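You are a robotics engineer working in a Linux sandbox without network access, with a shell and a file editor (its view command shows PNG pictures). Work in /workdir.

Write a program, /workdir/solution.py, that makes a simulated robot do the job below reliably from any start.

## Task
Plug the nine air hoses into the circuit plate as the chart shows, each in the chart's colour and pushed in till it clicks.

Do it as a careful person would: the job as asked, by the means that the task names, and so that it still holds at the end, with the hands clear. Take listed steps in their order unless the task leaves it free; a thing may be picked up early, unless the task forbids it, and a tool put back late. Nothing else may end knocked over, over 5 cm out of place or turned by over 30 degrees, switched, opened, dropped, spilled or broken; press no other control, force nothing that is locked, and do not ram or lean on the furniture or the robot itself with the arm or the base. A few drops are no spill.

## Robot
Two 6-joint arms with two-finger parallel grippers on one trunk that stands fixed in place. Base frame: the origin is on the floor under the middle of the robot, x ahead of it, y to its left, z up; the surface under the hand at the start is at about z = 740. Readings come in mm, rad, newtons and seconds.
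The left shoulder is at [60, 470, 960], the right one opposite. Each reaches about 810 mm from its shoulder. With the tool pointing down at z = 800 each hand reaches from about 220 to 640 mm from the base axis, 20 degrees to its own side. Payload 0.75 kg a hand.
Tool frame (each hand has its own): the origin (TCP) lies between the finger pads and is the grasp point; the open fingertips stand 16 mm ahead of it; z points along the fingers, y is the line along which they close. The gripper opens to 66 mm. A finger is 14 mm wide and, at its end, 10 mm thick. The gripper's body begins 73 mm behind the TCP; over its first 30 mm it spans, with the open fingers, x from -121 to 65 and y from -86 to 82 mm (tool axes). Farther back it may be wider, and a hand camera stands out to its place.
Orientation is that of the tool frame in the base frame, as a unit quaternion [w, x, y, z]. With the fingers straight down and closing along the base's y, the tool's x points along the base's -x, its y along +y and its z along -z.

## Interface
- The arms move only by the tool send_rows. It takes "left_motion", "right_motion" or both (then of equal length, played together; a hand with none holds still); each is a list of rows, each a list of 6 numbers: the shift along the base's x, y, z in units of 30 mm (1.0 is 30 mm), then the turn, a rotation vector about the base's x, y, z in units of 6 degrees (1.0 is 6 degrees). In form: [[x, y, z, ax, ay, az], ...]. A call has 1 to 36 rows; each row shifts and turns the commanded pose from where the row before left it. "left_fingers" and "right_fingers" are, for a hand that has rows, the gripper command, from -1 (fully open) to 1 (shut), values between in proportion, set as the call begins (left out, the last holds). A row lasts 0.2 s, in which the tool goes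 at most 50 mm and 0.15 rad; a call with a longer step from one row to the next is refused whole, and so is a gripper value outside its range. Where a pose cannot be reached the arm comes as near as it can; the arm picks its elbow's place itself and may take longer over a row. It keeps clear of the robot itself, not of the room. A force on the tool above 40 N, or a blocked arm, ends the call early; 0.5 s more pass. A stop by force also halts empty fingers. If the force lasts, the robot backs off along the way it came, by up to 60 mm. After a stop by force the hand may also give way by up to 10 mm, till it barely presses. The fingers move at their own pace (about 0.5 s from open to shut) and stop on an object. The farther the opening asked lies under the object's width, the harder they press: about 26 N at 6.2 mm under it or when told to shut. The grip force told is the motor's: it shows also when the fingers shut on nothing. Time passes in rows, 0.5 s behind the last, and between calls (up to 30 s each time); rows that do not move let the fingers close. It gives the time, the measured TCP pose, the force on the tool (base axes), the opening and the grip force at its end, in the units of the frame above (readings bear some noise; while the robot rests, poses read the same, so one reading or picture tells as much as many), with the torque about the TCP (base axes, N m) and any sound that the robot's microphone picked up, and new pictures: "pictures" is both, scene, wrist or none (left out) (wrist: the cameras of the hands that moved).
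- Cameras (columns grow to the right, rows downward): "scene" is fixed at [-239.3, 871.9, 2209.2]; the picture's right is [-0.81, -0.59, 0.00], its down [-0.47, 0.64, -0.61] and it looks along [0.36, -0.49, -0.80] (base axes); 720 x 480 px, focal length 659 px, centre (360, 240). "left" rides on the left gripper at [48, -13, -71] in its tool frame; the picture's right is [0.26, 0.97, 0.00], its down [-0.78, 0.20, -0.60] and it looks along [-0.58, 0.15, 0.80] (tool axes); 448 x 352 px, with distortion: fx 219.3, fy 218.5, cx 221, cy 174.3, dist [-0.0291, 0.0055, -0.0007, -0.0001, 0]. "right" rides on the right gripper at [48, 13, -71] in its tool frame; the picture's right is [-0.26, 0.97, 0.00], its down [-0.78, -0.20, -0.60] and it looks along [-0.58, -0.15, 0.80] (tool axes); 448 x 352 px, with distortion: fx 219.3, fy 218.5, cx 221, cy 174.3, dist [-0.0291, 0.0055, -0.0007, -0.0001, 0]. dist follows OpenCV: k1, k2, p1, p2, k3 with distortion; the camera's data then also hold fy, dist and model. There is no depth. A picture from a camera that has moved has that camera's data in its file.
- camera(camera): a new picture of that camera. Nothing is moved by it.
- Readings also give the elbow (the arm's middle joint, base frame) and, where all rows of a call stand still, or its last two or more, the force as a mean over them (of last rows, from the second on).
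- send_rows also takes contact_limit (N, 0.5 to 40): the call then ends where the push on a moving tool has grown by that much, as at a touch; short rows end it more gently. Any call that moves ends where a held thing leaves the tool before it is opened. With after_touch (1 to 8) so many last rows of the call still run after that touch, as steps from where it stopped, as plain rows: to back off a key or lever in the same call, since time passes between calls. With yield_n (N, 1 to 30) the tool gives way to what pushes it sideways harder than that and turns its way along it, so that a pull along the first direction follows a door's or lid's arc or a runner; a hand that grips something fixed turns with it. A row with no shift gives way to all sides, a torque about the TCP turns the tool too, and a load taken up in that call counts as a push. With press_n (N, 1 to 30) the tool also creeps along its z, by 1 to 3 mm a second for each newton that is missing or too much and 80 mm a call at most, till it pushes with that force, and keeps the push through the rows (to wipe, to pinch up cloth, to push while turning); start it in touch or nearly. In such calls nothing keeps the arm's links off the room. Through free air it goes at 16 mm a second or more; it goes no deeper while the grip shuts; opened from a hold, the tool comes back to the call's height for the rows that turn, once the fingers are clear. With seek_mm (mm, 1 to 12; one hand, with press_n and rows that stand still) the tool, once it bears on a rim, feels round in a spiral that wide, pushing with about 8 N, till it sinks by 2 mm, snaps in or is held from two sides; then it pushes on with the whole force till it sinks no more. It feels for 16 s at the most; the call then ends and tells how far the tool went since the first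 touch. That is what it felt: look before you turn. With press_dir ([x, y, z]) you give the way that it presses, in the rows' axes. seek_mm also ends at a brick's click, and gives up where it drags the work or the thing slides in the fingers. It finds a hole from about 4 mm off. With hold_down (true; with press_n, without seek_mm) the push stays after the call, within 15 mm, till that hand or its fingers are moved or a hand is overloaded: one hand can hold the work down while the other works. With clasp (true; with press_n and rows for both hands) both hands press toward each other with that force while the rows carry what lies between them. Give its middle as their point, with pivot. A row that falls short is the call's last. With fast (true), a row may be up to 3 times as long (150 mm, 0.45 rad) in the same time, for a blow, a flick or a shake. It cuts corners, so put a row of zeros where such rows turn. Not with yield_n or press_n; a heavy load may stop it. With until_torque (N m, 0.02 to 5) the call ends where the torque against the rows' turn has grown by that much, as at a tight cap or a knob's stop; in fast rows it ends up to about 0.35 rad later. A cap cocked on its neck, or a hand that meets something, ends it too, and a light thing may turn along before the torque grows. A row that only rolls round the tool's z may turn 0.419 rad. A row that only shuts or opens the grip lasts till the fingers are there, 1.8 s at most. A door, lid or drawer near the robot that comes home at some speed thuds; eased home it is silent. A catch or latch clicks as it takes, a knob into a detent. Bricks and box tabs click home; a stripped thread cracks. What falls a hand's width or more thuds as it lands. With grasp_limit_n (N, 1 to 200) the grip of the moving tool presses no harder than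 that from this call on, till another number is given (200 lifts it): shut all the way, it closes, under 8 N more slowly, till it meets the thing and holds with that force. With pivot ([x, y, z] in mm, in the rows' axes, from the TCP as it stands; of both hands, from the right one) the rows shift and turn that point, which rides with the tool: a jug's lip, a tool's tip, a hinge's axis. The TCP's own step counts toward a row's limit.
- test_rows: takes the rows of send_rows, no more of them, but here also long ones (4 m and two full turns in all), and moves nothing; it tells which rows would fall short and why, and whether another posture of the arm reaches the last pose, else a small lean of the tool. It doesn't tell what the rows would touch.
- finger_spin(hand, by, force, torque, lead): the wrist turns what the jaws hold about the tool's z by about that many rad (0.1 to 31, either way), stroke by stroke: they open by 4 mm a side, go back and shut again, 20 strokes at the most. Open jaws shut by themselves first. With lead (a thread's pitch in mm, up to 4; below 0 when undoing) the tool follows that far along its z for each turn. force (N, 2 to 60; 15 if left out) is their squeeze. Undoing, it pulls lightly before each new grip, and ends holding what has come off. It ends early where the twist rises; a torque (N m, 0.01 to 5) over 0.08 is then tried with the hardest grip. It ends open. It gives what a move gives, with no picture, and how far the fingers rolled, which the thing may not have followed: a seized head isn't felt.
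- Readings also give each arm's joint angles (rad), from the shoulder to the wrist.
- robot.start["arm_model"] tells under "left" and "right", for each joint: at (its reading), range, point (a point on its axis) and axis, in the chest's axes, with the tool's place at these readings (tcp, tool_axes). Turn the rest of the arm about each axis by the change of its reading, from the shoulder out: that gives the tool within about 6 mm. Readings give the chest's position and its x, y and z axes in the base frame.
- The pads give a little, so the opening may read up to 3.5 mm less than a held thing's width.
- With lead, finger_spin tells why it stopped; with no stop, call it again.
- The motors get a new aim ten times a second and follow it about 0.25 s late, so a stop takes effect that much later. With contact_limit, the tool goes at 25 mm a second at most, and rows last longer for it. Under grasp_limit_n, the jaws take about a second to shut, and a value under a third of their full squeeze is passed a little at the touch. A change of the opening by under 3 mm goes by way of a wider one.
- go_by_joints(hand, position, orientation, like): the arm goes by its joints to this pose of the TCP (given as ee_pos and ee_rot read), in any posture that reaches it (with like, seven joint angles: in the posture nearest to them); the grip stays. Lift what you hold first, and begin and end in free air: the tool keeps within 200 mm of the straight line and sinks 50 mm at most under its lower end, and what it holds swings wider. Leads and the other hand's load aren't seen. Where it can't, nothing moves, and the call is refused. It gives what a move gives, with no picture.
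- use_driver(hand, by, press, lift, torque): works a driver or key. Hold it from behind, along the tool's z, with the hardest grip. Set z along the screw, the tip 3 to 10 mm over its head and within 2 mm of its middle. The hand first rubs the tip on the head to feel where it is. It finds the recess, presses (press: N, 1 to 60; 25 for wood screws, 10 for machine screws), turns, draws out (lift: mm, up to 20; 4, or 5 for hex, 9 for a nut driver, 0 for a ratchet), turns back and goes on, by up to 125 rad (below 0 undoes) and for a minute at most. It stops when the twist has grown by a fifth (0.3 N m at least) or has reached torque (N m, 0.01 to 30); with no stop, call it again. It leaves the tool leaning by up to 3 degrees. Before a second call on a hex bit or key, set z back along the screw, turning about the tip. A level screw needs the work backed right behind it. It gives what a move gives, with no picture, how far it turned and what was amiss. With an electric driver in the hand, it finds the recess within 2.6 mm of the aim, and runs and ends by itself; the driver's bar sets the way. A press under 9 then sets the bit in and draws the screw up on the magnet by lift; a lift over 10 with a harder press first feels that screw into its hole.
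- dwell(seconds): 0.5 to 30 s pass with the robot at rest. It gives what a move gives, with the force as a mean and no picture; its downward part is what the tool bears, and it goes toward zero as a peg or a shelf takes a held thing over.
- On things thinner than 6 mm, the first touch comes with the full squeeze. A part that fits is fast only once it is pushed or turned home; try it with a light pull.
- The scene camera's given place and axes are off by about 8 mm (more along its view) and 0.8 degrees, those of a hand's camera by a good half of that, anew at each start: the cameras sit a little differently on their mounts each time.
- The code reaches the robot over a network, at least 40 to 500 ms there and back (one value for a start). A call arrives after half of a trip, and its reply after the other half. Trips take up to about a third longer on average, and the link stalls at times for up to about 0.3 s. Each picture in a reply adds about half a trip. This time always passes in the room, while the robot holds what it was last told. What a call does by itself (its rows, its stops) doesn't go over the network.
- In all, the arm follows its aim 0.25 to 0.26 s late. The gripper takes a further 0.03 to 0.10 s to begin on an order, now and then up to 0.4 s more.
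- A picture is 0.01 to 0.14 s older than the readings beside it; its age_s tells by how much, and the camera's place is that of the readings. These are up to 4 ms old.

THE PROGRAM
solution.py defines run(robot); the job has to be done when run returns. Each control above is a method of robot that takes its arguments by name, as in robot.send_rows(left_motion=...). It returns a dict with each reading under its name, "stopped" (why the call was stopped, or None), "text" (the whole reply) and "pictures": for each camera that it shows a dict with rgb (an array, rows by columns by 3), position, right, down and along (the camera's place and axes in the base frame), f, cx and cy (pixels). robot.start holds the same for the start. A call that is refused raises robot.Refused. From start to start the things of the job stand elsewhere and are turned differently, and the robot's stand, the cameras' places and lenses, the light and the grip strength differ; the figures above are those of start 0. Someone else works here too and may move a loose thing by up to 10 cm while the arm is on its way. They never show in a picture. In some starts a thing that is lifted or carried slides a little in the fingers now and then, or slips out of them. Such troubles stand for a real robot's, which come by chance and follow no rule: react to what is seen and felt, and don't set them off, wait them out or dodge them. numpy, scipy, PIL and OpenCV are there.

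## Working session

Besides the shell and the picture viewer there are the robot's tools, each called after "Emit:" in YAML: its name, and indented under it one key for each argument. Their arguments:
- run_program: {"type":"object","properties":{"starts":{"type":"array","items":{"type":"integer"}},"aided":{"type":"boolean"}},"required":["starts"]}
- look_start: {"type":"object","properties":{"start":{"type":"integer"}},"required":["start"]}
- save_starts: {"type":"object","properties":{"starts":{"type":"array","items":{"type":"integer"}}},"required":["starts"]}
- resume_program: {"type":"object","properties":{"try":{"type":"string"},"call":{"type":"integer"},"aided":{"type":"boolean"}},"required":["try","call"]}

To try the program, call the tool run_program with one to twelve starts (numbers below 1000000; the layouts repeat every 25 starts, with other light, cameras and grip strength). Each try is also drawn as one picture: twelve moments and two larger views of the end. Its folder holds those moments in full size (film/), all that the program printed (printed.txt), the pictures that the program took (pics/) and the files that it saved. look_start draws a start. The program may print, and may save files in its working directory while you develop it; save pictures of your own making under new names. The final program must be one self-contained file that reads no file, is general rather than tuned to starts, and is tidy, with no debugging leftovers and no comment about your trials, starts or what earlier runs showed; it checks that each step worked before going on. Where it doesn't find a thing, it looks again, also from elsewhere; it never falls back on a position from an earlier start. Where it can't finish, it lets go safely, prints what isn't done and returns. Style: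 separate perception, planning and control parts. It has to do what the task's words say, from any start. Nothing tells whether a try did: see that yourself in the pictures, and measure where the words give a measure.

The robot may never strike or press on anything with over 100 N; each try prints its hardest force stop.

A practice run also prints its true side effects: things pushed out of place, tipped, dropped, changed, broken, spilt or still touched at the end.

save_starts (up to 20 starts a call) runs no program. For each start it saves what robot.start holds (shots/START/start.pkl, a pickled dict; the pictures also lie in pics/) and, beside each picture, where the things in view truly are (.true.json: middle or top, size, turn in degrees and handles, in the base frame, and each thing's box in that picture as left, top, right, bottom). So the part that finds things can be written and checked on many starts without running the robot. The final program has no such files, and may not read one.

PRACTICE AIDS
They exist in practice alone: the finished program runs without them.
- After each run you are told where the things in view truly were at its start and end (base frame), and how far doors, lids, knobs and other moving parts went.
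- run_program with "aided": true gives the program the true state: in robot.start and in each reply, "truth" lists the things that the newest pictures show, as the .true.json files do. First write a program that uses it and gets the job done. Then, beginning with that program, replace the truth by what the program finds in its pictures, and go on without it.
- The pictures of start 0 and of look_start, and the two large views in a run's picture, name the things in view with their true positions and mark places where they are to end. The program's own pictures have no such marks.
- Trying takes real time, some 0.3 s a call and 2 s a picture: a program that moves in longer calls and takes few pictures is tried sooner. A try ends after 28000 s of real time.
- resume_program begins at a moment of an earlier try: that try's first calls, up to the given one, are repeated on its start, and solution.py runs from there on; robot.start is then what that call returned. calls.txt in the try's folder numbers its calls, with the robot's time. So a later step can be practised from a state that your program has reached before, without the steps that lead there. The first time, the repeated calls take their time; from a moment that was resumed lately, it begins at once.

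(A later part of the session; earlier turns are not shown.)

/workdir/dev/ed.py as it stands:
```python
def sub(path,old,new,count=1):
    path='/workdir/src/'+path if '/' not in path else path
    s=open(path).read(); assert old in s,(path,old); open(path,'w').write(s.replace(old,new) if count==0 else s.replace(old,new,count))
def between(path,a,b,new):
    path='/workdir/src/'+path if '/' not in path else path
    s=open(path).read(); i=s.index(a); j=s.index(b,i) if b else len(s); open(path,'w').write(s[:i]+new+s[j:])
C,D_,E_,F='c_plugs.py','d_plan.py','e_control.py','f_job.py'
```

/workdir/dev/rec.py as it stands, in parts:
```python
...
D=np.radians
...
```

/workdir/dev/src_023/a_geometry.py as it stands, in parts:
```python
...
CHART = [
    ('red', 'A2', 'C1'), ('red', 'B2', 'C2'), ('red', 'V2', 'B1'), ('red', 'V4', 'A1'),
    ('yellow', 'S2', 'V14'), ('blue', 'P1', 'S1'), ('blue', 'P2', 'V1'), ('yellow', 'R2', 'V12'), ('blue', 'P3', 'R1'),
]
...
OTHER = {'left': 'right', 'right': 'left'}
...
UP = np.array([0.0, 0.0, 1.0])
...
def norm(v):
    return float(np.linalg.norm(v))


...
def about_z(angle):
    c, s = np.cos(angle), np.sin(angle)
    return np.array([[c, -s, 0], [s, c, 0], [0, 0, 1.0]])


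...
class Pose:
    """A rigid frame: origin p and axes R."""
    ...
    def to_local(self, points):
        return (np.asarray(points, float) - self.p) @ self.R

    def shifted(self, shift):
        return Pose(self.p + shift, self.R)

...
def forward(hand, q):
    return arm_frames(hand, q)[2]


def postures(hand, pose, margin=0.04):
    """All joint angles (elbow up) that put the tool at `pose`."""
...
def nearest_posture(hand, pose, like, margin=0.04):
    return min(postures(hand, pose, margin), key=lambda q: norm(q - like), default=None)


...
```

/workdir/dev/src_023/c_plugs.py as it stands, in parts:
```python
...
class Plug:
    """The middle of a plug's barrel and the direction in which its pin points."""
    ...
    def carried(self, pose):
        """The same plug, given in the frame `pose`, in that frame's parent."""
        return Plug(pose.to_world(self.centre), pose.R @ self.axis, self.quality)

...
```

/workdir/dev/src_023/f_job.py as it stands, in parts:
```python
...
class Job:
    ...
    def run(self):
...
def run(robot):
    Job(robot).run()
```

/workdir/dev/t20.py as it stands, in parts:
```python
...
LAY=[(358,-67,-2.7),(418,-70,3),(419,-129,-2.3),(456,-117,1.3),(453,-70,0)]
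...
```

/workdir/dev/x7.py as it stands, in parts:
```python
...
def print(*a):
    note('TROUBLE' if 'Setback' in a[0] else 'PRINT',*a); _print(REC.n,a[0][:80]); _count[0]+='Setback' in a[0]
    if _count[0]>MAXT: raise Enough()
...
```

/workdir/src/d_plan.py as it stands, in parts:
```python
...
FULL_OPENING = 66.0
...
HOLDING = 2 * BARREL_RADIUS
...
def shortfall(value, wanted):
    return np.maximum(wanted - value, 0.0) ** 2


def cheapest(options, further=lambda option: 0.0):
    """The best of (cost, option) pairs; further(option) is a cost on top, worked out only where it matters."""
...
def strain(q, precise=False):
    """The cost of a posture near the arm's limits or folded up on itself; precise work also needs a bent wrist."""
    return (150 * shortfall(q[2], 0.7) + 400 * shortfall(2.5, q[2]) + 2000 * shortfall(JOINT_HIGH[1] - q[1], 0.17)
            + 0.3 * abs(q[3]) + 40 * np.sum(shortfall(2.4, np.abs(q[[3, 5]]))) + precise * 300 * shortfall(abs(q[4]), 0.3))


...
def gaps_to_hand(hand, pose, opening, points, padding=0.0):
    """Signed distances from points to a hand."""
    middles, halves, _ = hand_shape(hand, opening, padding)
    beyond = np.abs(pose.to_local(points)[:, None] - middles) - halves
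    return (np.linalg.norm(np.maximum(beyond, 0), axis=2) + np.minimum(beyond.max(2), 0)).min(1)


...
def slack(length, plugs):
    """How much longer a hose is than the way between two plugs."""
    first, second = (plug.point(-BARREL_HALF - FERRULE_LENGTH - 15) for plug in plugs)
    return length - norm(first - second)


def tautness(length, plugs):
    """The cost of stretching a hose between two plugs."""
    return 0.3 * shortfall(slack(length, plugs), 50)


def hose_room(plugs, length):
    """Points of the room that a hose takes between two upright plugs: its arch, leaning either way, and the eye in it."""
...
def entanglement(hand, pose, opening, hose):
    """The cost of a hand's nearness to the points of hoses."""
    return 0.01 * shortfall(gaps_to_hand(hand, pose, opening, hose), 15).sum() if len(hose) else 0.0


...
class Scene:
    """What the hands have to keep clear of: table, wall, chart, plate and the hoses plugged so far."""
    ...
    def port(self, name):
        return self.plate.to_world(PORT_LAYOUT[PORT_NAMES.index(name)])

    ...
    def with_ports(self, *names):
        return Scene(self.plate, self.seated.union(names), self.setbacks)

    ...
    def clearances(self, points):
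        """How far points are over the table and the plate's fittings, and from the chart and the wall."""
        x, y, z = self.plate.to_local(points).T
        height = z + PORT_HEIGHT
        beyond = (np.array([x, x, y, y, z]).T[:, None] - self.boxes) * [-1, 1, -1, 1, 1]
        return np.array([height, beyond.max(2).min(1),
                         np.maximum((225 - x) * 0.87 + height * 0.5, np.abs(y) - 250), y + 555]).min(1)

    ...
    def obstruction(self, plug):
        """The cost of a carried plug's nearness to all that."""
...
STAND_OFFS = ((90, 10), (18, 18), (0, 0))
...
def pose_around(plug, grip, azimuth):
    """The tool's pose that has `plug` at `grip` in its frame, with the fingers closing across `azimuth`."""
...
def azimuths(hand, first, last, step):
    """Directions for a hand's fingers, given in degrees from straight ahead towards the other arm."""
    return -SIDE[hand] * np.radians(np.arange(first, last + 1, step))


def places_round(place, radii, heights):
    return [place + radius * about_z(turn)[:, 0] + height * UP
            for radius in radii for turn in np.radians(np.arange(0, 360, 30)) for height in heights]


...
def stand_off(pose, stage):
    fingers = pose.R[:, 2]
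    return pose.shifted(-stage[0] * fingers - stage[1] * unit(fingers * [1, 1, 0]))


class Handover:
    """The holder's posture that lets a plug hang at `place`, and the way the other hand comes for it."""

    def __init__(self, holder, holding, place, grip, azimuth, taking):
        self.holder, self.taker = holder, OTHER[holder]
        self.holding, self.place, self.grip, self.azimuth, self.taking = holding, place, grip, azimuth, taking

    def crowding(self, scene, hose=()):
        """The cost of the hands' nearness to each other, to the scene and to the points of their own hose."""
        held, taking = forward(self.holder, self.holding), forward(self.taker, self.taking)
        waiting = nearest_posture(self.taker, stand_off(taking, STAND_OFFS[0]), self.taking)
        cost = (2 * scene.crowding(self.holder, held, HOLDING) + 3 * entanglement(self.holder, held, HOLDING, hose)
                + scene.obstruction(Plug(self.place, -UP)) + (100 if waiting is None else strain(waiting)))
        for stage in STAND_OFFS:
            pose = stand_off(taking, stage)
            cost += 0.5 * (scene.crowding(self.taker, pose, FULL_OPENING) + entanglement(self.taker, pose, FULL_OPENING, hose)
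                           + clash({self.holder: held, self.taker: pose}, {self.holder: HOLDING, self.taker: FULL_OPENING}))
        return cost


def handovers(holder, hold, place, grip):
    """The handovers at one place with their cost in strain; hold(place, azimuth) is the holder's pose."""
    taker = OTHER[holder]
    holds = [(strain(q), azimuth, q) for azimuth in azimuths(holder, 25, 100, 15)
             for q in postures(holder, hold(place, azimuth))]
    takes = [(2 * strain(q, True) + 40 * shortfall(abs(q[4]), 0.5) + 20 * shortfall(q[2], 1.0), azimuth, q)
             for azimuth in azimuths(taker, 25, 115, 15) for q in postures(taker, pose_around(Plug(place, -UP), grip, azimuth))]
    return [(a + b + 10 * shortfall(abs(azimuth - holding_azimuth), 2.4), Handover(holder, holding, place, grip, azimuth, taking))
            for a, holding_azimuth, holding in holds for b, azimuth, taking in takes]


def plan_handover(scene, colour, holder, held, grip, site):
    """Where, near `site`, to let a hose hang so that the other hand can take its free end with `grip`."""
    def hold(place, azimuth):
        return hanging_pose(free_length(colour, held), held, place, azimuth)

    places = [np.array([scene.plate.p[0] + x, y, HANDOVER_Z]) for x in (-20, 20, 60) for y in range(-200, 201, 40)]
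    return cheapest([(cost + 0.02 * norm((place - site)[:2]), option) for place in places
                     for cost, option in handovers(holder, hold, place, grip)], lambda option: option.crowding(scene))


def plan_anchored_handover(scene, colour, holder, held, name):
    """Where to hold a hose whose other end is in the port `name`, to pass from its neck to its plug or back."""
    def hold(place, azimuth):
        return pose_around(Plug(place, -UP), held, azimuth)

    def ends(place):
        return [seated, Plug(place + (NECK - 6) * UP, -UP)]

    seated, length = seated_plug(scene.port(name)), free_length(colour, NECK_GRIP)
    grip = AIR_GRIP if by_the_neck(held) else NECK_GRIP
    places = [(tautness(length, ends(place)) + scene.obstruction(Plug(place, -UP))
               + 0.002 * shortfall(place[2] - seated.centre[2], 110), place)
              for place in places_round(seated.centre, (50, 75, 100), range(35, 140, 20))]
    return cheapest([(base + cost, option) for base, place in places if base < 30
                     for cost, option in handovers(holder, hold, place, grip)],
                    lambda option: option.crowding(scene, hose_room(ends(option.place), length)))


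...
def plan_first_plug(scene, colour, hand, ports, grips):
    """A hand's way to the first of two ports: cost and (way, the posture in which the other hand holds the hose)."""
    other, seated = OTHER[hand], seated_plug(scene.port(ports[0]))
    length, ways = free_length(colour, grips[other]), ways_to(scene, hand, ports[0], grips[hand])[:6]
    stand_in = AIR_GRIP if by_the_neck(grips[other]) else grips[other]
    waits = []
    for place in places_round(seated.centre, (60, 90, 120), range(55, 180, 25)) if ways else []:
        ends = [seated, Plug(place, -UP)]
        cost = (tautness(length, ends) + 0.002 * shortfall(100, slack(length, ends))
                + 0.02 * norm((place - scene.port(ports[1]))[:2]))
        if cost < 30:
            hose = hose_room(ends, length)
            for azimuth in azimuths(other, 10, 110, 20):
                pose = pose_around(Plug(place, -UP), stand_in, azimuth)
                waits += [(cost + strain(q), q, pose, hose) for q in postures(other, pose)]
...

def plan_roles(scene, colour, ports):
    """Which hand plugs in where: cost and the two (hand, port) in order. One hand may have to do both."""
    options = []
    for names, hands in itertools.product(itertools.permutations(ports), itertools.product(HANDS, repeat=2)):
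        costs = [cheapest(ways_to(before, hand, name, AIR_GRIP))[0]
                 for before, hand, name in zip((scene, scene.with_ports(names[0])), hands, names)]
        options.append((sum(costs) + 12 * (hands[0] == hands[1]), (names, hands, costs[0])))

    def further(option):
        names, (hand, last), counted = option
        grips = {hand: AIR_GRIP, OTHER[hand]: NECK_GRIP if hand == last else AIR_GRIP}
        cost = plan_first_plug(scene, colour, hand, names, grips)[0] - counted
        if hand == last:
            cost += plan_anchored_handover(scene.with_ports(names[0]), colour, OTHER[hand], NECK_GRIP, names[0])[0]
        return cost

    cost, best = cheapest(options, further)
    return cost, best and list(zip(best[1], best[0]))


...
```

```bash
cd /workdir && sed -n 290,550p src/f_job.py
```

```text
    def let_go(self, hand, opening=RELEASE_OPENING):
        self.rig.fingers(hand, opening)
        self.grips[hand] = None
        self.withdraw(hand)

    def pass_on(self, hand, site):
        """With both hands on the hose, leave it hanging from the other one."""
        holder = OTHER[hand]
        handover = chosen(plan_handover(self.scene, self.colour, holder, self.grips[holder], self.grips[hand], site),
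                          'pass the hose on')
        self.travel({hand: [handover.taking], holder: [shifted_posture(holder, handover.holding, -40 * UP)]})
        self.require_hold(holder)
        self.let_go(hand, FULL_OPENING)

    def put_down(self):
        """Let go of the hose in hand; one that is in no port is laid on the table beside the plate."""
        holders = self.holders()
        for hand in holders[1:]:
            self.let_go(hand)
        if holders and not self.anchors():
            hand = holders[0]
            plug = Plug(np.r_[self.scene.plate.p[:2] + [-40, 300 * SIDE[hand]], TABLE_Z + 30], [-1, 0, 0])
            pose = pose_around(plug, AIR_GRIP, 0)
            self.travel({hand: postures_near(hand, pose.shifted([80, 0, HOSE_LENGTH[self.colour]]))})
            self.glide({hand: pose})
        for hand in holders[:1]:
            self.let_go(hand)

    # ---- plugging in ----

    def bring_first(self, hand, ports):
        """Bring a hand's plug over the first port, and the other end near it."""
        other = OTHER[hand]
        way, waiting = chosen(plan_first_plug(self.scene, self.colour, hand, ports, self.grips), f'reach {ports[0]}')
        self.travel({hand: [way.over(100)], other: [shifted_posture(other, waiting, 55 * UP)]})
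        self.require_hold(hand, other)
        self.glide({hand: forward(hand, way.over(45)), other: forward(other, waiting)})
        return way

    def bring_second(self, hand, name):
        way = chosen(cheapest(ways_to(self.scene, hand, name, self.grips[hand])), f'reach {name}')
        self.travel({hand: [way.over(60)]}, 90.0)
        return way

    def tip(self, hand):
        return self.rig.pose(hand).to_world(self.grips[hand].tip)

    def plug_in(self, way):
        """Guide the plug to its port by the camera, feel for the hole and push till it clicks."""
        rig, hand, port, search = self.rig, way.hand, way.port, HoleSearch(way.azimuth)

        def aim(height):
            return pose_around(plug_over(port + search.best(), height), self.grips[hand], way.azimuth)

        for attempt in range(9):
            if attempt % 3 == 0:
                self.glide({hand: aim(18)}, 60.0)
                self.require_hold(hand)
                picture = rig.look(hand)
                fit = fit_for_plugging(self.inspect_grip(hand, picture))
                port, _ = rig.calibration.port_as_seen(picture, way.name, self.seated)
                note('held', P(self.grips[hand]), 'port', _, port - way.port)
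                if not fit:
                    raise Trouble('the plug has shifted in the fingers')
            for height in (9, 4, 4):
                if rig.nudge(hand, rig.pose(hand).step_to(aim(height)))['stopped']:
                    raise self.setback(hand, f'the way to {way.name} is blocked')
                if height < 9 and norm((aim(height).p - rig.pose(hand).p)[:2]) < 1.3:
                    break
            note('above', (self.tip(hand) - port) @ about_z(way.azimuth), 'for', search.best() @ about_z(way.azimuth))
            rig.heard('snap')
            rig.exert(hand, aim(-1.5).p - rig.pose(hand).p, [-2 * UP])
            landing = self.tip(hand) - port
            note('landing', landing @ about_z(way.azimuth))
            if self.seat(hand, port):
                note('SEATED', way.name, hand, attempt, landing @ about_z(way.azimuth), (self.tip(hand) - port) @ about_z(way.azimuth))
                self.seated.add(way.name)
                rig.exert(hand, 0 * UP, [0 * UP])
                return
            search.missed(landing)
        raise self.setback(hand, f'the plug does not click into {way.name}')

    def seat(self, hand, port):
        """Push the plug home, or else draw it out again. True if the port has taken it."""
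        for fresh_grip in (False, True):
            if fresh_grip:
                self.rig.exert(hand, 0 * UP, [0 * UP])
                self.rig.fingers(hand, RELEASE_OPENING)
                self.rig.fingers(hand, 0)
            if self.push_home(hand, port):
                return True
            if self.draw_out(hand, port):
                return False
        raise self.setback(hand, 'the plug is stuck in its port without a click')

    def work(self, hand, shift, force, stuck):
        """Push or pull a plug along its pin; a stuck one is rocked to and fro meanwhile."""
        outward = unit((self.tip(hand) - SHOULDER[hand]) * [1, 1, 0])
        self.rig.exert(hand, shift * UP, [force * UP + sway * outward for sway in ((-6, 6, 0) if stuck else (0,))])
        self.require_hold(hand)

    def push_home(self, hand, port):
        """Push ever harder while the pin sinks into the port. True at the click, False if it bears on the rim."""
        stuck = False
        for force in (5, 8, 11, 13, 15, 17, 17):
            before, rocked = self.tip(hand)[2], stuck
            self.work(hand, -2.0, -force, stuck)
            offset = self.tip(hand) - port
            note('push', force, offset)
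            if self.rig.heard('snap'):
                return True
            stuck = before - self.tip(hand)[2] < 0.7
            if rocked and stuck and offset[2] > -2.5 or offset[2] < -PIN_LENGTH - 4 or norm(offset[:2]) > 7:
                break
        return False

    def draw_out(self, hand, port):
        """Lift a plug that has not clicked clear of its port. False if the port holds it fast."""
        for force in (3, 6, 9, 12, 12):
            self.work(hand, 6.0 if force == 3 else 3.0, force, force > 6)
            if self.tip(hand)[2] > port[2] + 4:
                return True
        return False


# =============================================================================
# Control: the job
# =============================================================================

class Job:
    """Works through the chart, choosing each step from what the hands hold and which ports are done."""

    ROUNDS = 3
    STEPS_PER_HOSE = 24
    TROUBLES_PER_HOLD = 4       # after so many, the hose is put down and taken afresh

    def __init__(self, robot):
        self.skills = Skills(Rig(robot))
        self.roles = {}

    def run(self):
        if any(self.attempt(self.prepare) for _ in range(3)):
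            for _ in range(self.ROUNDS):
                for colour, ports in self.unfinished():
                    self.connect(colour, ports)
                self.attempt(self.skills.review)
                if not self.unfinished():
                    break
        self.attempt(self.skills.regroup)
        for colour, ports in self.unfinished():
            print(f'Not done: the {colour} hose from {ports[0]} to {ports[1]}.')
        if not self.unfinished():
            print('All nine hoses are plugged in.')

    def unfinished(self):
        """The hoses still to do, those with one end in a port first."""
        hoses = [(colour, tuple(ports)) for colour, *ports in CHART if not self.skills.seated.issuperset(ports)]
        return sorted(hoses, key=lambda hose: self.skills.seated.isdisjoint(hose[1]))

    def attempt(self, action):
        try:
            action()
        except (Trouble, self.skills.rig.robot.Refused) as trouble:
            print(f'Setback: {trouble}')
            return False
        return True

    def prepare(self):
        skills = self.skills
        for hand in HANDS:
            skills.rig.go_by_joints(hand, min(rest_postures(skills.scene, hand), key=strain))
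        for hand in HANDS:
            skills.survey(hand)

    def connect(self, colour, ports):
        """Plug in one hose, or leave it safely."""
        skills, troubles = self.skills, 0
        skills.begin(colour, ports)
        for _ in range(self.STEPS_PER_HOSE):
            if not self.attempt(self.step):
                troubles += 1
                self.attempt(skills.regroup)
                if troubles % self.TROUBLES_PER_HOLD == 0:
                    self.attempt(skills.put_down)
                    self.roles.pop(ports, None)
            if skills.seated.issuperset(ports) or troubles == 3 * self.TROUBLES_PER_HOLD:
                break
        if not self.attempt(skills.put_down):
            for hand in skills.holders():
                self.attempt(lambda: skills.let_go(hand))

    def step(self):
        """Do the next thing for the hose in hand."""
        skills = self.skills
        if skills.anchors():
            self.step_to_second_port()
        else:
            self.step_to_first_port()

    def step_to_first_port(self):
        skills = self.skills
        colour, ports, scene, grips, holders = skills.colour, skills.ports, skills.scene, skills.grips, skills.holders()
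        if ports not in self.roles:
            self.roles[ports] = chosen(plan_roles(scene, colour, ports), f'reach {ports[0]} and {ports[1]}')
        (first, name), (second, last) = self.roles[ports]
        site = (scene.port(name) + scene.port(last)) / 2
        wanted = {hand: AIR_GRIP if hand in (first, second) else NECK_GRIP for hand in HANDS}
        amiss = [hand for hand in holders
                 if not (by_the_neck(grips[hand]) if wanted[hand] is NECK_GRIP else fit_for_plugging(grips[hand]))]
        if not holders:
            self.fetch()
        elif len(holders) == 1:
            hand = holders[0]
            skills.hand_over(chosen(plan_handover(scene, colour, hand, grips[hand], wanted[OTHER[hand]], site), 'hand over'))
        elif amiss:
            skills.pass_on(amiss[0], site)
        else:
            skills.plug_in(skills.bring_first(first, (name, last)))
            skills.let_go(first)

    def step_to_second_port(self):
        skills = self.skills
        colour, scene, grips, holders = skills.colour, skills.scene, skills.grips, skills.holders()
        anchor, = skills.anchors()
        name, = set(skills.ports) - {anchor}
        necks = [hand for hand in holders if by_the_neck(grips[hand])]
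        ready = [hand for hand in holders if fit_for_plugging(grips[hand])]
        if not holders:
            skills.retrieve(scene.port(anchor), {hand: cheapest(ways_to(scene, hand, name, AIR_GRIP))[0] for hand in HANDS})
        elif len(holders) == 2:
            skills.let_go(OTHER[(ready or necks or holders)[0]])
        elif ready:
            skills.plug_in(skills.bring_second(ready[0], name))
            skills.let_go(ready[0])
        else:
            hand = holders[0]
            skills.hand_over(chosen(plan_anchored_handover(scene, colour, hand, grips[hand], anchor), 'change grips'))

    def fetch(self):
        """Get a hose in hand: one that has fallen on the plate, or else one from the table."""
        skills = self.skills
        middle, fallen = skills.scene.plate.to_world([40, 0, 0]), skills.dropped_at
        skills.dropped_at = None
        if fallen is not None and abs(fallen[1] - middle[1]) < 220:
            skills.retrieve(np.r_[fallen[:2], middle[2]], dict.fromkeys(HANDS, 0))
            return
        found = skills.find_hose()
        if found:
            skills.pick(*found)
        else:
            skills.retrieve(middle, dict.fromkeys(HANDS, 0))


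def run(robot):
    Job(robot).run()
```

```bash
cd /workdir && cat src/c_plugs.py; cat dev/t20.py dev/x7.py dev/mk.sh dev/rec.py
```

```text
# =============================================================================
# Perception: plugs and hoses
# =============================================================================

# The barrel's outline as (place along the axis, radius); the pin is at the positive end.
BARREL_PROFILE = [(-BARREL_HALF, BARREL_RADIUS - 2.1), (2.2 - BARREL_HALF, BARREL_RADIUS),
                  (BARREL_HALF - 1.3, BARREL_RADIUS), (BARREL_HALF, BARREL_RADIUS - 1.3)]


class Plug:
    """The middle of a plug's barrel and the direction in which its pin points."""

    def __init__(self, centre, axis, quality=0.0, doubtful=False):
        self.centre = np.array(centre, float)
        self.axis = unit(axis)
        self.quality = quality      # the share of its outline that the pictures bear out
        self.doubtful = doubtful    # no hose is clearly seen to leave just one of its ends

    def point(self, along):
        return self.centre + np.multiply.outer(along, self.axis)

    @property
    def tip(self):
        return self.point(BARREL_HALF + PIN_LENGTH)

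    @property
    def tail(self):
        return self.point(-BARREL_HALF - FERRULE_LENGTH)

    def carried(self, pose):
        """The same plug, given in the frame `pose`, in that frame's parent."""
        return Plug(pose.to_world(self.centre), pose.R @ self.axis, self.quality)

    def reversed(self):
        return Plug(self.centre, -self.axis, self.quality)

    def surface(self):
        across = CIRCLE[:, :2] @ np.array(perpendiculars(self.axis))
        return np.vstack([self.point(along) + radius * across for along, radius in BARREL_PROFILE])


def outline(picture, plug, count=48):
    """Evenly spread points of the barrel's silhouette and their outward normals in the picture."""
    points = plug.surface()
    hull = cv2.convexHull(picture.project(points).astype(np.float32), returnPoints=False)[:, 0]
    points = points[np.r_[hull, hull[0]]]
    pixels = picture.project(points)
    run = np.r_[0, np.cumsum(np.linalg.norm(np.diff(pixels, axis=0), axis=1))]
    marks = (np.arange(count) + 0.5) * run[-1] / count
    spread = np.stack([np.interp(marks, run, coordinate) for coordinate in points.T], 1)
    tangents = np.diff(pixels, axis=0)[np.clip(np.searchsorted(run, marks) - 1, 0, len(hull) - 1)]
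    normals = tangents[:, ::-1] * [1, -1] / (np.linalg.norm(tangents, axis=1, keepdims=True) + 1e-9)
    outward = np.sign(np.sum(normals * (picture.project(spread) - pixels.mean(0)), axis=1))
    return spread, normals * outward[:, None]


def find_edges(picture, colour, pixels, normals, reach):
    """How far along each normal the colour ends; NaN where it does not within `reach` pixels."""
    offsets = np.arange(-reach - 3, reach + 3.1, 0.5)
    lines = pixels[:, None] + offsets[None, :, None] * normals[:, None]
    purity, colours = sample(picture.purity(colour), lines), sample(picture.colours, lines)
    drop = (purity[:, :-12] + purity[:, 3:-9] - purity[:, 9:-3] - purity[:, 12:]) / 2
    best = np.argmax(drop - 0.25 * (offsets[6:-6] / reach) ** 2, axis=1)
    rows = np.arange(len(pixels))
    window = colours[rows[:, None], best[:, None] + np.arange(1, 12)]
    contrast = window[:, 0] - window[:, -1]
    strength = np.sum(contrast ** 2, axis=1)
    inside = np.einsum('nkc,nc->nk', window - window[:, -1:], contrast) / (strength[:, None] + 1e-6)
    edge = offsets[best + 1] + 0.5 * (np.clip(inside, 0, 1).sum(1) - 0.5)
    seen = (drop[rows, best] > 0.3) & (strength > 12 ** 2) & np.all((pixels > 2) & (pixels < picture.size - 3), 1)
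    return np.where(seen, edge, np.nan)


def fit_plug(pictures, colour, guess, prior, reach=6):
    """Fit the barrel's silhouette to the pictures. prior(plug) lists errors in standard deviations."""
    plug = guess
    for span in (reach, reach, 4, 3, 3):
        edges = []
        for picture in pictures:
            points, normals = outline(picture, plug)
            pixels = picture.project(points)
            offsets = find_edges(picture, colour, pixels, normals, span)
            seen = np.isfinite(offsets)
            edges.append((picture, points[seen] - plug.centre, normals[seen],
                          (pixels + offsets[:, None] * normals)[seen]))
        turns = np.array(perpendiculars(plug.axis))

        def moved(x):
            return Plug(plug.centre + x[:3], rotation(x[3:] @ turns) @ plug.axis)

        def misfit(x):
            turn = rotation(x[3:] @ turns)
            return np.concatenate([np.sum((picture.project(plug.centre + x[:3] + arms @ turn.T) - found) * normals, 1)
                                   for picture, arms, normals, found in edges])

        step = robust_fit(lambda x: misfit(x) / (span / 6), [8, 8, 8, 0.3, 0.3], 3, lambda x: prior(moved(x)))
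        agreeing = np.sum(np.abs(misfit(step)) < 1.0)
        plug = moved(step)
    plug.quality = agreeing / (48 * len(pictures))
    return plug


def barrel_blobs(picture, colour):
    """Thick patches of a hose's colour: centre pixel, long direction, width and length in pixels."""
    mask = (cv2.GaussianBlur(picture.purity(colour), (0, 0), 0.7) > 0.55).astype(np.uint8)
    mask = ndimage.binary_fill_holes(mask, np.ones((3, 3))) & (
        cv2.morphologyEx(mask, cv2.MORPH_CLOSE, np.ones((5, 5), np.uint8)) > 0)
    thickness = cv2.distanceTransform(mask.astype(np.uint8), cv2.DIST_L2, cv2.DIST_MASK_PRECISE)
    unclaimed, blobs = thickness.copy(), []
    while unclaimed.max() > 2.2 and len(blobs) < 30:
        row, column = np.unravel_index(unclaimed.argmax(), unclaimed.shape)
        radius = float(unclaimed[row, column])
        labels, _ = ndimage.label(unclaimed > 0.62 * radius, np.ones((3, 3)))
        core = labels == labels[row, column]
        body = cv2.distanceTransform((~core).astype(np.uint8), cv2.DIST_L2, 5) < 0.62 * radius + 0.5
        unclaimed[cv2.dilate(body.astype(np.uint8), np.ones((3, 3), np.uint8)) > 0] = 0
        pixels = np.argwhere(body & mask)[:, ::-1].astype(float)
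        variances, directions = np.linalg.eigh(np.cov(pixels.T))
        blobs.append((pixels.mean(0), directions[:, 1], 2 * radius - 0.5, np.sqrt(12 * variances[1])))
    return blobs


def hose_evidence(picture, colour, plug):
    """How clearly a hose of the colour leaves the plug's tail, from 0 to 1."""
    across = unit(np.cross(plug.axis, plug.centre - picture.pose.p))
    fans = [plug.tail + np.outer(np.arange(3, 16, 2), unit(slant * across - plug.axis))
            for slant in np.linspace(-0.5, 0.5, 9)]
    return float(sample(picture.purity(colour), picture.project(np.array(fans))).mean(1).max())


def pin_forward(pictures, colour, plug):
    """The plug turned so that its hose leaves the tail, which is seldom the lower end."""
    margin = np.mean([hose_evidence(picture, colour, plug) - hose_evidence(picture, colour, plug.reversed())
                      for picture in pictures]) - 0.6 * plug.axis[2]
    return Plug(plug.centre, plug.axis if margin > 0 else -plug.axis, plug.quality, abs(margin) < 0.4)


def lying_prior(plug):
    return np.array([(plug.centre[2] - TABLE_Z - BARREL_RADIUS - 0.5) / 1.5, plug.axis[2] / 0.05])


def lying_plugs(picture, colour):
    """The plugs of a colour that lie on the table."""
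    plugs = []
    for pixel, direction, width, length in barrel_blobs(picture, colour):
        centre, ahead = picture.on_level([pixel, pixel + direction], TABLE_Z + BARREL_RADIUS)
        size = width * picture.depth(centre) / picture.focal[0] / (2 * BARREL_RADIUS)
        if 0.7 < size < 1.4 and length > 1.1 * width:
            plug = fit_plug([picture], colour, Plug(centre, ahead - centre), lying_prior, 4)
            plug = fit_plug([picture], colour, pin_forward([picture], colour, plug), lying_prior, 3)
            if plug.quality > 0.6 and picture.shows(plug.point(np.array([-BARREL_HALF, BARREL_HALF]))).all():
                plugs.append(pin_forward([picture], colour, plug))
    return plugs


def near_prior(expected, shift, turn):
    return lambda plug: np.r_[(plug.centre - expected.centre) / shift, (plug.axis - expected.axis) / turn]


def looks_like(picture, plug, other):
    """Whether two plugs are the same, given that a picture says little about distance."""
    sight, apart = other.centre - picture.pose.p, plug.centre - other.centre
    return norm(np.cross(unit(sight), apart)) < 10 and norm(apart) < 0.3 * norm(sight)


def loose_plugs(pictures, colour, seated):
    """The plugs of a colour, in any position, that two pictures from different places show besides the `seated` ones."""
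    plugs, origins = [], np.array([picture.pose.p for picture in pictures])
    for blobs in itertools.product(*(barrel_blobs(picture, colour) for picture in pictures)):
        rays = np.array([picture.rays([blob[0], blob[0] + blob[1]]) for picture, blob in zip(pictures, blobs)])
        depths = np.linalg.lstsq(rays[:, 0].T * [1, -1], origins[1] - origins[0], rcond=None)[0]
        points = origins + depths[:, None] * rays[:, 0]
        sizes = depths * [blob[2] for blob in blobs] / pictures[0].focal[0] / (2 * BARREL_RADIUS)
        if norm(points[0] - points[1]) < 8 and norm(points[0] - origins[0]) < 350 and np.all((sizes > 0.65) & (sizes < 1.5)):
            sight, across = unit(rays[0, 0]), unit(rays[0, 1] - rays[0, 0])
            guesses = [Plug(points.mean(0), np.cos(tilt) * across + np.sin(tilt) * sight) for tilt in (-1, -0.5, 0, 0.5, 1)]
            plug = max((fit_plug(pictures, colour, guess, near_prior(guess, 10, 1), 4) for guess in guesses),
                       key=lambda fit: fit.quality)
            plug = pin_forward(pictures, colour, plug)
            plugs.append(pin_forward(pictures, colour, fit_plug(pictures, colour, plug, near_prior(plug, 10, 1), 3)))
    return [plug for plug in plugs if plug.quality > 0.67
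            and not any(all(looks_like(picture, plug, other) for picture in pictures) for other in seated)]


def shows_barrel(picture, colour, plug):
    """Whether a picture has the colour where it would show a plug's barrel."""
    return sample(picture.purity(colour), picture.project(plug.point(np.arange(-10, 5, 2)))).mean() > 0.3


def believed(tilt):
    """A picture says little about a tilt towards the camera, so only a large one is believed."""
    return tilt ** 3 / (tilt ** 2 + 0.1 ** 2)


def guess_plugs(picture, colour):
    """Plugs that would explain the thick patches of a colour, placed by their apparent size, pin down."""
    guesses = []
    for pixel, direction, width, length in barrel_blobs(picture, colour):
        if width > 7 and length < 3.5 * width:
            ray, ahead = picture.rays([pixel, pixel + direction])
            centre = picture.pose.p + ray * 2 * BARREL_RADIUS * picture.focal[0] / width * np.sqrt(norm(ray))
            edge_on = unit(np.cross(ray, ahead))
            guesses.append(Plug(centre, edge_on[2] * edge_on - UP if length > 1.3 * width else -UP))
    return guesses


def hanging_plug(picture, colour, expected, tolerance, seated=()):
    """The plug, none of the `seated` ones, that hangs within `tolerance` mm of where it is expected, or None."""
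    ahead, plugs = unit((expected.centre - picture.pose.p) * [1, 1, 0]), []
    for guess in [expected] + guess_plugs(picture, colour):
        if norm(guess.centre - expected.centre) < tolerance + 30:
            free = fit_plug([picture], colour, guess, lambda plug: plug.axis[:2] / 0.15)
            tilt = believed(free.axis @ ahead)
            start = Plug(free.centre, free.axis + (tilt - free.axis @ ahead) * ahead)
            plugs.append(fit_plug([picture], colour, start, lambda plug: (plug.axis[None] @ ahead - tilt) / 0.01, 3))
    return max((plug for plug in plugs if plug.quality > 0.5 and norm(plug.centre - expected.centre) < tolerance
                and not any(looks_like(picture, plug, other) for other in seated)),
               key=lambda plug: plug.quality - norm(plug.centre - expected.centre) / 100, default=None)


def held_plug(picture, colour, tool, expected):
    """The plug between the fingers, in the tool's frame, fitted from where it is expected there."""
    def fit(start, axis, spread):
        def prior(plug):
            local = plug.carried(tool.inverse())
            return np.r_[local.centre[1] / 0.7, local.axis[1] / 0.02,
                         (local.centre - start.centre)[[0, 2]] / 3, np.cross(local.axis, axis)[1] / spread]

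        return fit_plug([picture], colour, start.carried(tool), prior).carried(tool.inverse())

    free = fit(expected, expected.axis, 0.1)
    if norm(free.tip - expected.tip) > 2:
        free = fit(free, free.axis, 0.1)
    tilt = np.cross(expected.axis, free.axis)[1]
    return fit(free, about_y(believed(tilt)) @ expected.axis, 0.008)
exec(open('/workdir/dev/lib.py').read())
def desc(w,sc):
    after=sc.with_ports(w.name); ps=[(p,HOLDING,sc) for p in w.inward]+[(p,RELEASE_OPENING,sc if i<2 else after) for i,p in enumerate(w.outward)]
    hard=min((gaps_to_hand(w.hand,p,o,sc.plugs).min()-7 for p,o,s in ps),default=99) if len(sc.plugs) else 99
    soft=min(gaps_to_hand(w.hand,p,o,s.hoses).min() if len(s.hoses) else 99 for p,o,s in ps)
    return f'{w.hand[0]}:{w.name:3s} az{np.degrees(w.azimuth):4.0f} sh{w.seated[1]:.2f} q4{w.seated[4]:5.2f} h{hard:3.0f} s{soft:3.0f}'
def show(scene,colour,ports):
    t=time.time(); cost,roles=plan_roles(scene,colour,ports); t=time.time()-t
    if not roles: return 999,'none'
    (h,a),(k,b)=roles
    grips={h:AIR_GRIP,OTHER[h]:NECK_GRIP if h==k else AIR_GRIP}
    _,(w,q)=plan_first_plug(scene,colour,h,(a,b),grips); half=scene.with_ports(a); w2=ways_to(half,k,b,AIR_GRIP)[0][1]
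    T=forward(OTHER[h],q); s=f'{cost:4.0f} {desc(w,scene)} | {desc(w2,half)} | wait {(T.p-w.port).round()} az{np.degrees(heading(T.R[:,2])):.0f} t{t:.1f}'
    if h==k:
        c,H=plan_anchored_handover(half,colour,OTHER[h],NECK_GRIP,a); s+=f' neck {c:.0f} {(H.place-w.port).round()} az{np.degrees(H.azimuth):.0f}'
    return cost,s
LAY=[(358,-67,-2.7),(418,-70,3),(419,-129,-2.3),(456,-117,1.3),(453,-70,0)]
if __name__=='__main__':
  for x,y,yaw in [LAY[int(i)] for i in sys.argv[1]]:
    scene=Scene(Pose([x,y,792.5],about_z(D(yaw)))); print(x,y)
    for colour,*ports in [CHART[int(i)] for i in (sys.argv[2] if len(sys.argv)>2 else '012345678')]:
        print(show(scene,colour,ports)[1]); scene=scene.with_ports(*ports)
E6=np.array([1,1,1,57,57,57])
def P(pl): return f'{pl.centre.round(1)} ax{pl.axis.round(2)*1} q{pl.quality:.2f} ang {np.degrees(np.arctan2(pl.axis[0],pl.axis[2])):.1f}'
def _wrap(cls,name,after=None):
    f=getattr(cls,name)
    def g(self,*a,**k):
        note('>>',name,*[x for x in a if isinstance(x,(str,tuple))]); r=f(self,*a,**k)
        if after: after(self,a,r)
        return r
    setattr(cls,name,g)
for _n in ('survey','pick','hand_over','let_go','pass_on','bring_first','bring_second','plug_in','regroup','retrieve','review','begin'): _wrap(Skills,_n)
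_wrap(Skills,'close',lambda s,a,r: note('expected',P(a[1].carried(s.rig.pose(a[0]).inverse())),'got',P(s.grips[a[0]])))
_wrap(Skills,'find_hose',lambda s,a,r: r and note(P(r[0]),r[1],np.degrees(grip_angle(r[2])),r[0].doubtful))
_wrap(Rig,'settle',lambda s,a,r: note('left',s.pose(a[0]).step_to(a[1])*E6))
def save(job,name):
    sk=job.skills; checkpoint(sk.rig,name,state={k:v for k,v in sk.__dict__.items() if k not in('rig','random')},roles=job.roles)
def reload(robot,path):
    d=restore(path); job=Job(robot); job.skills.rig=d['rig']; job.skills.__dict__.update(d['state']); job.roles=d['roles']; d['rig'].__dict__.setdefault('adrift',set()); return job
class Enough(Exception): pass
_step=Job.step
def _step2(self):
    save(self,str(REC.n)); _step(self)
Job.step=_step2
_print=print; _count=[0]
def print(*a):
    note('TROUBLE' if 'Setback' in a[0] else 'PRINT',*a); _print(REC.n,a[0][:80]); _count[0]+='Setback' in a[0]
    if _count[0]>MAXT: raise Enough()
def go(robot):
    try:
        if RESUME:
            job=reload(robot,RESUME); job.prepare=lambda: None
            if ONE: job.connect(job.skills.colour,job.skills.ports); save(job,str(REC.n)); return
        else: job=Job(robot)
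        job.run(); save(job,str(REC.n))
    except Enough: pass
def run(robot): harness(go,robot)
#!/bin/bash
cd /workdir; (cat src/[a-z]_*.py dev/rec.py dev/$1.py; echo "RESUME=None;ONE=False;MAXT=12"; echo "$2") > solution.py; python3 -m py_compile solution.py

# ---------------- development only ----------------
import pickle, traceback, time, copy
np.set_printoptions(precision=2, suppress=True, linewidth=200)
D=np.radians
class Rec:
    def __init__(s,robot): s.r=robot; s.start=robot.start; s.Refused=robot.Refused; s.n=0; s.f=open('log.txt','w'); s.pics=[]; s.moves=[]; s.t0=time.time(); s.last=dict(robot.start)
    def __getattr__(s,name):
        def call(**k):
            o=getattr(s.r,name)(**k); s.n+=1; s.last.update(o)
            ex={a:b for a,b in o.items() if a not in('stopped','text','t','pictures','truth','chest position','chest axes','stops so far') and not a.startswith(('left_','right_')) and 'joints allow' not in a}
            if name=='camera': s.f.write(f'{s.n} camera {k}\n')
            else:
                hs=[h for h in HANDS if h+'_motion' in k or k.get('hand')==h]
                s.f.write(f"{s.n} {name} t={o.get('t')} "+' '.join(f"{h} n={len(k.get(h+'_motion',[]))} p={o[h+'_ee_pos']} F={o[h+'_ft_force']} w={o[h+'_width']}" for h in hs)+f" {({a:b for a,b in k.items() if not a.endswith('motion') and a!='pictures'}) or ''} {(o.get('stopped') or '')[:110]} {({a:b for a,b in ex.items() if not a.startswith('stopped')}) or ''}\n")
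            s.f.flush(); return o
        return call
def note(*a):
    REC.f.write('   # '+' '.join(str(x.round(2) if isinstance(x,np.ndarray) else round(x,2) if isinstance(x,float) else x) for x in a)+'\n'); REC.f.flush()
_look=Rig.look
def _look2(self,hand):
    p=_look(self,hand); REC.pics.append((REC.n,p,{h:self.pose(h) for h in HANDS})); return p
Rig.look=_look2
_send=Rig.send
def _send2(self,commands,*a,**k):
    o=_send(self,commands,*a,**k)
    for h in commands: REC.moves.append((REC.n,h,commands[h][-1],{x:y for x,y in o.items() if x.startswith(h) or x=='stopped'},k))
    return o
Rig.send=_send2
def plain(o):
    if isinstance(o,Picture): return {'__cls':'Picture',**{k:plain(v) for k,v in o.__dict__.items() if k not in('colours','brightness','brass','_purity')},'_purity':{}}
    if type(o).__name__ in globals() and hasattr(o,'__dict__') and not isinstance(o,(Rec,np.ndarray)): return {'__cls':type(o).__name__,**{k:plain(v) for k,v in o.__dict__.items() if k not in('robot','rig')}}
    if isinstance(o,dict): return {k:plain(v) for k,v in o.items()}
    if isinstance(o,(list,tuple)): return type(o)(plain(v) for v in o)
    return o
def unplain(o):
    if isinstance(o,dict):
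        d={k:unplain(v) for k,v in o.items() if k!='__cls'}
        if '__cls' not in o: return d
        x=object.__new__(globals()[o['__cls']]); x.__dict__.update(d); return x
    if isinstance(o,(list,tuple)): return type(o)(unplain(v) for v in o)
    return o
def checkpoint(rig,name,**extra):
    note('CHECKPOINT',name,REC.n); pickle.dump(plain(dict(rig=rig,**extra)),open(f'cp_{name}.pkl','wb'))
def restore(path):
    d=unplain(pickle.load(open('/workdir/runs/'+path,'rb'))); d['rig'].robot=REC; return d
def harness(fn,robot):
    global REC
    REC=Rec(robot)
    try: fn(REC)
    except Exception: note(traceback.format_exc()); __import__("builtins").print(traceback.format_exc()[-600:])
    finally:
        pickle.dump(plain(REC.pics),open('pics.pkl','wb')); pickle.dump(plain(REC.moves),open('moves.pkl','wb')); note('real',time.time()-REC.t0)
```

```bash
cd /workdir && export OMP_NUM_THREADS=1 OPENBLAS_NUM_THREADS=1 && cat dev/lib.py | head -30; cat > dev/t50.py <<'EOF'
exec(open('/workdir/dev/t20.py').read().split("if __name__")[0])
import cProfile,pstats
x,y,yaw=LAY[0]
scene=Scene(Pose([x,y,792.5],about_z(D(yaw))))
order=[CHART[int(i)] for i in '012374865']
for c,*p in order[:7]: scene=scene.with_ports(*p)
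c,*p=order[7]
cProfile.run('print(plan_roles(scene,c,p))','/tmp/prof')
pstats.Stats('/tmp/prof').sort_stats('cumtime').print_stats(22)
EOF
python3 dev/t50.py | cut -c1-150
```

```text
import glob,pickle,sys,time,os
for _f in sorted(glob.glob('/workdir/src/[a-z]_*.py')): exec(compile(open(_f).read(),_f,'exec'))
np.set_printoptions(precision=2, suppress=True, linewidth=200)
def pics_of(path):
    L=pickle.load(open(path,'rb')); V=[]
    for i,o in enumerate(L):
        for h in HANDS:
            if h in o.get('pictures',{}) and h+'_ee_pos' in o:
                p=Picture(h,o['pictures'][h],joint_angles(o,h)); p.i=i; p.o=o; V.append(p)
    return V
sys.path.insert(0,"/workdir/dev"); from mont import mont
def drawplug(im,p,plug,col=(0,255,0),S=1):
    pts,_=outline(p,plug); f=lambda P: np.round(((np.clip(p.project(P),-2000,2000)+.5)*S-.5)*8).astype(np.int32)
    cv2.polylines(im,[f(pts)],True,col,1,cv2.LINE_AA,3); cv2.polylines(im,[f(plug.point(np.array([BARREL_HALF,BARREL_HALF+PIN_LENGTH])))],False,col,1,cv2.LINE_AA,3)
def big(p,S=1): return cv2.resize(p.rgb[...,::-1].copy(),None,fx=S,fy=S,interpolation=cv2.INTER_CUBIC)
def crop(p,plugs,P=None,half=50,S=4):
    im=big(p,S)
    for pl,c in zip(plugs,[(0,255,0),(255,0,255),(255,255,0),(255,255,255)]*9): drawplug(im,p,pl,c,S)
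    uv=(p.project(plugs[0].centre if P is None else P)+.5)*S
    return cv2.getRectSubPix(im,(2*half*S,)*2,(float(round(uv[0]))+.5,float(round(uv[1]))+.5))
exec(open('/workdir/dev/rec.py').read().replace('Rig.look=_look2','').replace('Rig.send=_send2',''))
def load(run): return {n:(p,T) for n,p,T in unplain(pickle.load(open(f'/workdir/runs/{run}/pics.pkl','rb')))}
def moves(run): return unplain(pickle.load(open(f'/workdir/runs/{run}/moves.pkl','rb')))
(np.float64(139.90463451333505), [('right', 'V1'), ('left', 'P2')])
Mon Dec 21 13:28:43 2026    /tmp/prof

         1349448 function calls (1346336 primitive calls) in 5.968 seconds

   Ordered by: cumulative time
   List reduced from 191 to 22 due to restriction <22>

   ncalls  tottime  percall  cumtime  percall filename:lineno(function)
        1    0.000    0.000    5.968    5.968 {built-in method builtins.exec}
        1    0.000    0.000    5.968    5.968 <string>:1(<module>)
        1    0.002    0.002    5.968    5.968 /workdir/src/d_plan.py:581(plan_roles)
5843/2732    0.013    0.000    3.761    0.001 {built-in method builtins.sum}
    17955    0.913    0.000    3.577    0.000 /workdir/src/d_plan.py:102(gaps_to_hand)
     4146    0.074    0.000    3.132    0.001 /workdir/src/d_plan.py:205(crowding)
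    18/17    0.003    0.000    3.091    0.182 /workdir/src/d_plan.py:21(cheapest)
        1    0.001    0.001    3.091    3.091 /workdir/src/d_plan.py:589(further)
        1    0.015    0.015    3.090    3.090 /workdir/src/d_plan.py:549(plan_first_plug)
       17    0.007    0.000    3.029    0.178 /workdir/src/d_plan.py:537(ways_to)
      345    0.009    0.000    2.646    0.008 /workdir/src/d_plan.py:521(crowding)
      693    0.005    0.000    2.553    0.004 /workdir/src/d_plan.py:572(further)
   117896    2.457    0.000    2.457    0.000 {method 'reduce' of 'numpy.ufunc' objects}
     5834    0.016    0.000    1.880    0.000 /workdir/src/d_plan.py:153(entanglement)
    27745    0.024    0.000    1.519    0.000 {method 'max' of 'numpy.ndarray' objects}
     2070    0.004    0.000    1.348    0.001 /workdir/src/d_plan.py:527(<genexpr>)
      693    0.002    0.000    1.330    0.002 /workdir/src/d_plan.py:565(crowding)
     2079    0.014    0.000    1.258    0.001 /workdir/src/d_plan.py:568(<genexpr>)
      650    0.002    0.000    1.151    0.002 /workdir/src/d_plan.py:530(clash)
     2600    0.004    0.000    1.147    0.000 /workdir/src/d_plan.py:533(<genexpr>)
     1950    0.010    0.000    1.143    0.001 /workdir/src/d_plan.py:113(clash)
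```

```bash
cd /workdir && export OMP_NUM_THREADS=1 OPENBLAS_NUM_THREADS=1 && cat > /tmp/e1.py <<'EOF'
exec(open('dev/ed.py').read())
sub(D_,"""    beyond = np.abs(pose.to_local(points)[:, None] - middles) - halves
    return (np.linalg.norm(np.maximum(beyond, 0), axis=2) + np.minimum(beyond.max(2), 0)).min(1)
""","""    beyond = np.abs(np.ascontiguousarray(pose.to_local(points).T) - middles[..., None]) - halves[..., None]
    return (np.sqrt(np.square(np.maximum(beyond, 0)).sum(1)) + np.minimum(beyond.max(1), 0)).min(0)
""")
sub(D_,"""        beyond = (np.array([x, x, y, y, z]).T[:, None] - self.boxes) * [-1, 1, -1, 1, 1]
        return np.array([height, beyond.max(2).min(1),
""","""        beyond = np.array([-x, x, -y, y, z]) - (self.boxes * [-1, 1, -1, 1, 1])[..., None]
        return np.array([height, beyond.max(1).min(0),
""")
between(D_,"class Handover:","def plan_handover(",'''class Handover:
    """The holder's posture that lets a plug hang at `place`, and the way the other hand comes for it."""

    def __init__(self, holder, holding, place, grip, azimuth, taking):
        self.holder, self.taker = holder, OTHER[holder]
        self.holding, self.place, self.grip, self.azimuth, self.taking = holding, place, grip, azimuth, taking

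    def clash(self):
        held, taking = forward(self.holder, self.holding), forward(self.taker, self.taking)
        return sum(0.5 * clash({self.holder: held, self.taker: stand_off(taking, stage)},
                               {self.holder: HOLDING, self.taker: FULL_OPENING}) for stage in STAND_OFFS)


def handovers(scene, holder, hold, place, grip, hose=()):
    """The handovers at one place with their costs; hold(place, azimuth) is the holder's pose, `hose` the hose's room."""
    taker, holds, takes = OTHER[holder], [], []
    for azimuth in azimuths(holder, 25, 100, 15):
        pose = hold(place, azimuth)
        holds += [(strain(q) + 2 * scene.crowding(holder, pose, HOLDING) + 3 * entanglement(holder, pose, HOLDING, hose),
                   azimuth, q) for q in postures(holder, pose)]
    for azimuth in azimuths(taker, 25, 115, 15) if holds else []:
        poses = [stand_off(pose_around(Plug(place, -UP), grip, azimuth), stage) for stage in STAND_OFFS]
        for q in postures(taker, poses[-1]):
            waiting = nearest_posture(taker, poses[0], q)
            if waiting is not None:
                cost = sum(scene.crowding(taker, pose, FULL_OPENING) + entanglement(taker, pose, FULL_OPENING, hose)
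                           for pose in poses) / 2
                takes.append((cost + strain(waiting) + 2 * strain(q, True) + 40 * shortfall(abs(q[4]), 0.5)
                              + 20 * shortfall(q[2], 1.0), azimuth, q))
    cost = scene.obstruction(Plug(place, -UP))
    return [(cost + a + b + 10 * shortfall(abs(azimuth - holding_azimuth), 2.4),
             Handover(holder, holding, place, grip, azimuth, taking))
            for a, holding_azimuth, holding in holds for b, azimuth, taking in takes]


''')
sub(D_,"""in handovers(holder, hold, place, grip)], lambda option: option.crowding(scene))""","""in handovers(scene, holder, hold, place, grip)], Handover.clash)""")
sub(D_,"""    places = [(tautness(length, ends(place)) + scene.obstruction(Plug(place, -UP))
               + 0.002 * shortfall(place[2] - seated.centre[2], 110), place)
""","""    places = [(tautness(length, ends(place)) + 0.002 * shortfall(place[2] - seated.centre[2], 110), place)
""")
sub(D_,"""    return cheapest([(base + cost, option) for base, place in places if base < 30
                     for cost, option in handovers(holder, hold, place, grip)],
                    lambda option: option.crowding(scene, hose_room(ends(option.place), length)))
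""","""    return cheapest([(base + cost, option) for base, place in places if base + scene.obstruction(Plug(place, -UP)) < 30
                     for cost, option in handovers(scene, holder, hold, place, grip, hose_room(ends(place), length))],
                    Handover.clash)
""")
between(D_,"    waits = []\n    for place in places_round(seated.centre, (60","def plan_roles(",'''
    def crowding(pose, hose):
        return 3 * entanglement(other, pose, HOLDING, hose) + sum(
            weight * scene.crowding(other, pose.shifted(rise * UP), HOLDING)
            + scene.obstruction(grips[other].carried(pose.shifted(rise * UP))) for weight, rise in ((2, 0), (1, 50)))

    options = []
    for place in places_round(seated.centre, (60, 90, 120), range(55, 180, 25)) if ways else []:
        ends = [seated, Plug(place, -UP)]
        cost = (tautness(length, ends) + 0.002 * shortfall(100, slack(length, ends))
                + 0.02 * norm((place - scene.port(ports[1]))[:2]))
        if cost < 30:
            hose = hose_room(ends, length)
            poses = [pose_around(ends[1], stand_in, azimuth) for azimuth in azimuths(other, 10, 110, 20)]
            waits = [(cost + strain(q) + crowding(pose, hose), q) for pose in poses for q in postures(other, pose)]
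            for way_cost, way in ways if waits else []:
                way_cost += 2 * entanglement(hand, way.inward[0], HOLDING, hose)
                options += [(way_cost + wait_cost, (way, q)) for wait_cost, q in waits]
    return cheapest(options, lambda option: option[0].clash(forward(other, option[1])))


''')
EOF
python3 /tmp/e1.py; python3 dev/t50.py | cut -c1-150 | head -24; time python3 dev/t20.py 0 012374865
```

```text
(np.float64(139.90463451333505), [('right', 'V1'), ('left', 'P2')])
Mon Dec 21 13:29:12 2026    /tmp/prof

         1613561 function calls (1607795 primitive calls) in 4.799 seconds

   Ordered by: cumulative time
   List reduced from 186 to 22 due to restriction <22>

   ncalls  tottime  percall  cumtime  percall filename:lineno(function)
        1    0.000    0.000    4.799    4.799 {built-in method builtins.exec}
        1    0.000    0.000    4.799    4.799 <string>:1(<module>)
        1    0.002    0.002    4.799    4.799 /workdir/src/d_plan.py:578(plan_roles)
    18/17    0.000    0.000    2.943    0.173 /workdir/src/d_plan.py:21(cheapest)
        1    0.001    0.001    2.943    2.943 /workdir/src/d_plan.py:586(further)
        1    0.025    0.025    2.942    2.942 /workdir/src/d_plan.py:552(plan_first_plug)
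9175/3410    0.018    0.000    2.837    0.001 {built-in method builtins.sum}
     6800    0.118    0.000    2.465    0.000 /workdir/src/d_plan.py:205(crowding)
     2020    0.006    0.000    2.297    0.001 /workdir/src/d_plan.py:558(crowding)
     6060    0.040    0.000    2.157    0.000 /workdir/src/d_plan.py:559(<genexpr>)
       17    0.006    0.000    1.943    0.114 /workdir/src/d_plan.py:540(ways_to)
      345    0.009    0.000    1.561    0.005 /workdir/src/d_plan.py:524(crowding)
    23082    0.906    0.000    1.481    0.000 /workdir/src/d_plan.py:102(gaps_to_hand)
    10245    0.025    0.000    0.992    0.000 /workdir/src/d_plan.py:153(entanglement)
     2070    0.004    0.000    0.669    0.000 /workdir/src/d_plan.py:530(<genexpr>)
358 -67
   5 l:C1  az-100 sh0.97 q4 1.11 h 99 s 99 | r:A2  az  25 sh1.03 q4 0.61 h 51 s 36 | wait [-34. -57. 100.] az50 t1.9
   6 r:C2  az  92 sh1.01 q4 0.91 h 96 s 80 | l:B2  az -10 sh1.03 q4 0.82 h 45 s 30 | wait [-67.   1. 100.] az-10 t2.7
   4 r:B1  az 130 sh1.01 q4 1.52 h 41 s 43 | l:V2  az -10 sh1.05 q4 0.94 h 47 s 37 | wait [-58.  33. 100.] az-30 t1.8
   6 l:A1  az -25 sh0.69 q4-0.46 h 19 s 14 | r:V4  az   2 sh0.72 q4 0.85 h 12 s 13 | wait [-49. -83. 125.] az50 t5.2
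   4 r:R2  az 130 sh0.75 q4 1.37 h 58 s 40 | l:V12 az -32 sh0.96 q4 0.58 h 15 s 12 | wait [-32.  58. 100.] az-70 t3.3
   5 r:V14 az   2 sh0.79 q4 0.93 h 17 s 10 | l:S2  az -55 sh0.48 q4-0.48 h 60 s 41 | wait [ -0.  67. 100.] az-90 t4.5
  44 r:P3  az  85 sh0.43 q4-0.69 h 23 s -5 | r:R1  az 123 sh0.67 q4 1.31 h 19 s 29 | wait [-32.  58. 125.] az-70 t7.1 neck 4 [-50.  87. 108.] az115
 140 r:V1  az -20 sh0.79 q4 1.21 h 13 s  6 | l:P2  az -85 sh0.66 q4-0.40 h 24 s-16 | wait [ 54.  36. 150.] az-110 t3.7
 131 l:P1  az -78 sh0.58 q4-0.41 h 12 s -9 | l:S1  az -85 sh0.47 q4-0.63 h 12 s 18 | wait [-32. -58. 125.] az70 t8.0 neck 11 [-50. -87. 108.] az-25
real	1m0.528s
user	1m0.439s
sys	0m0.072s
```

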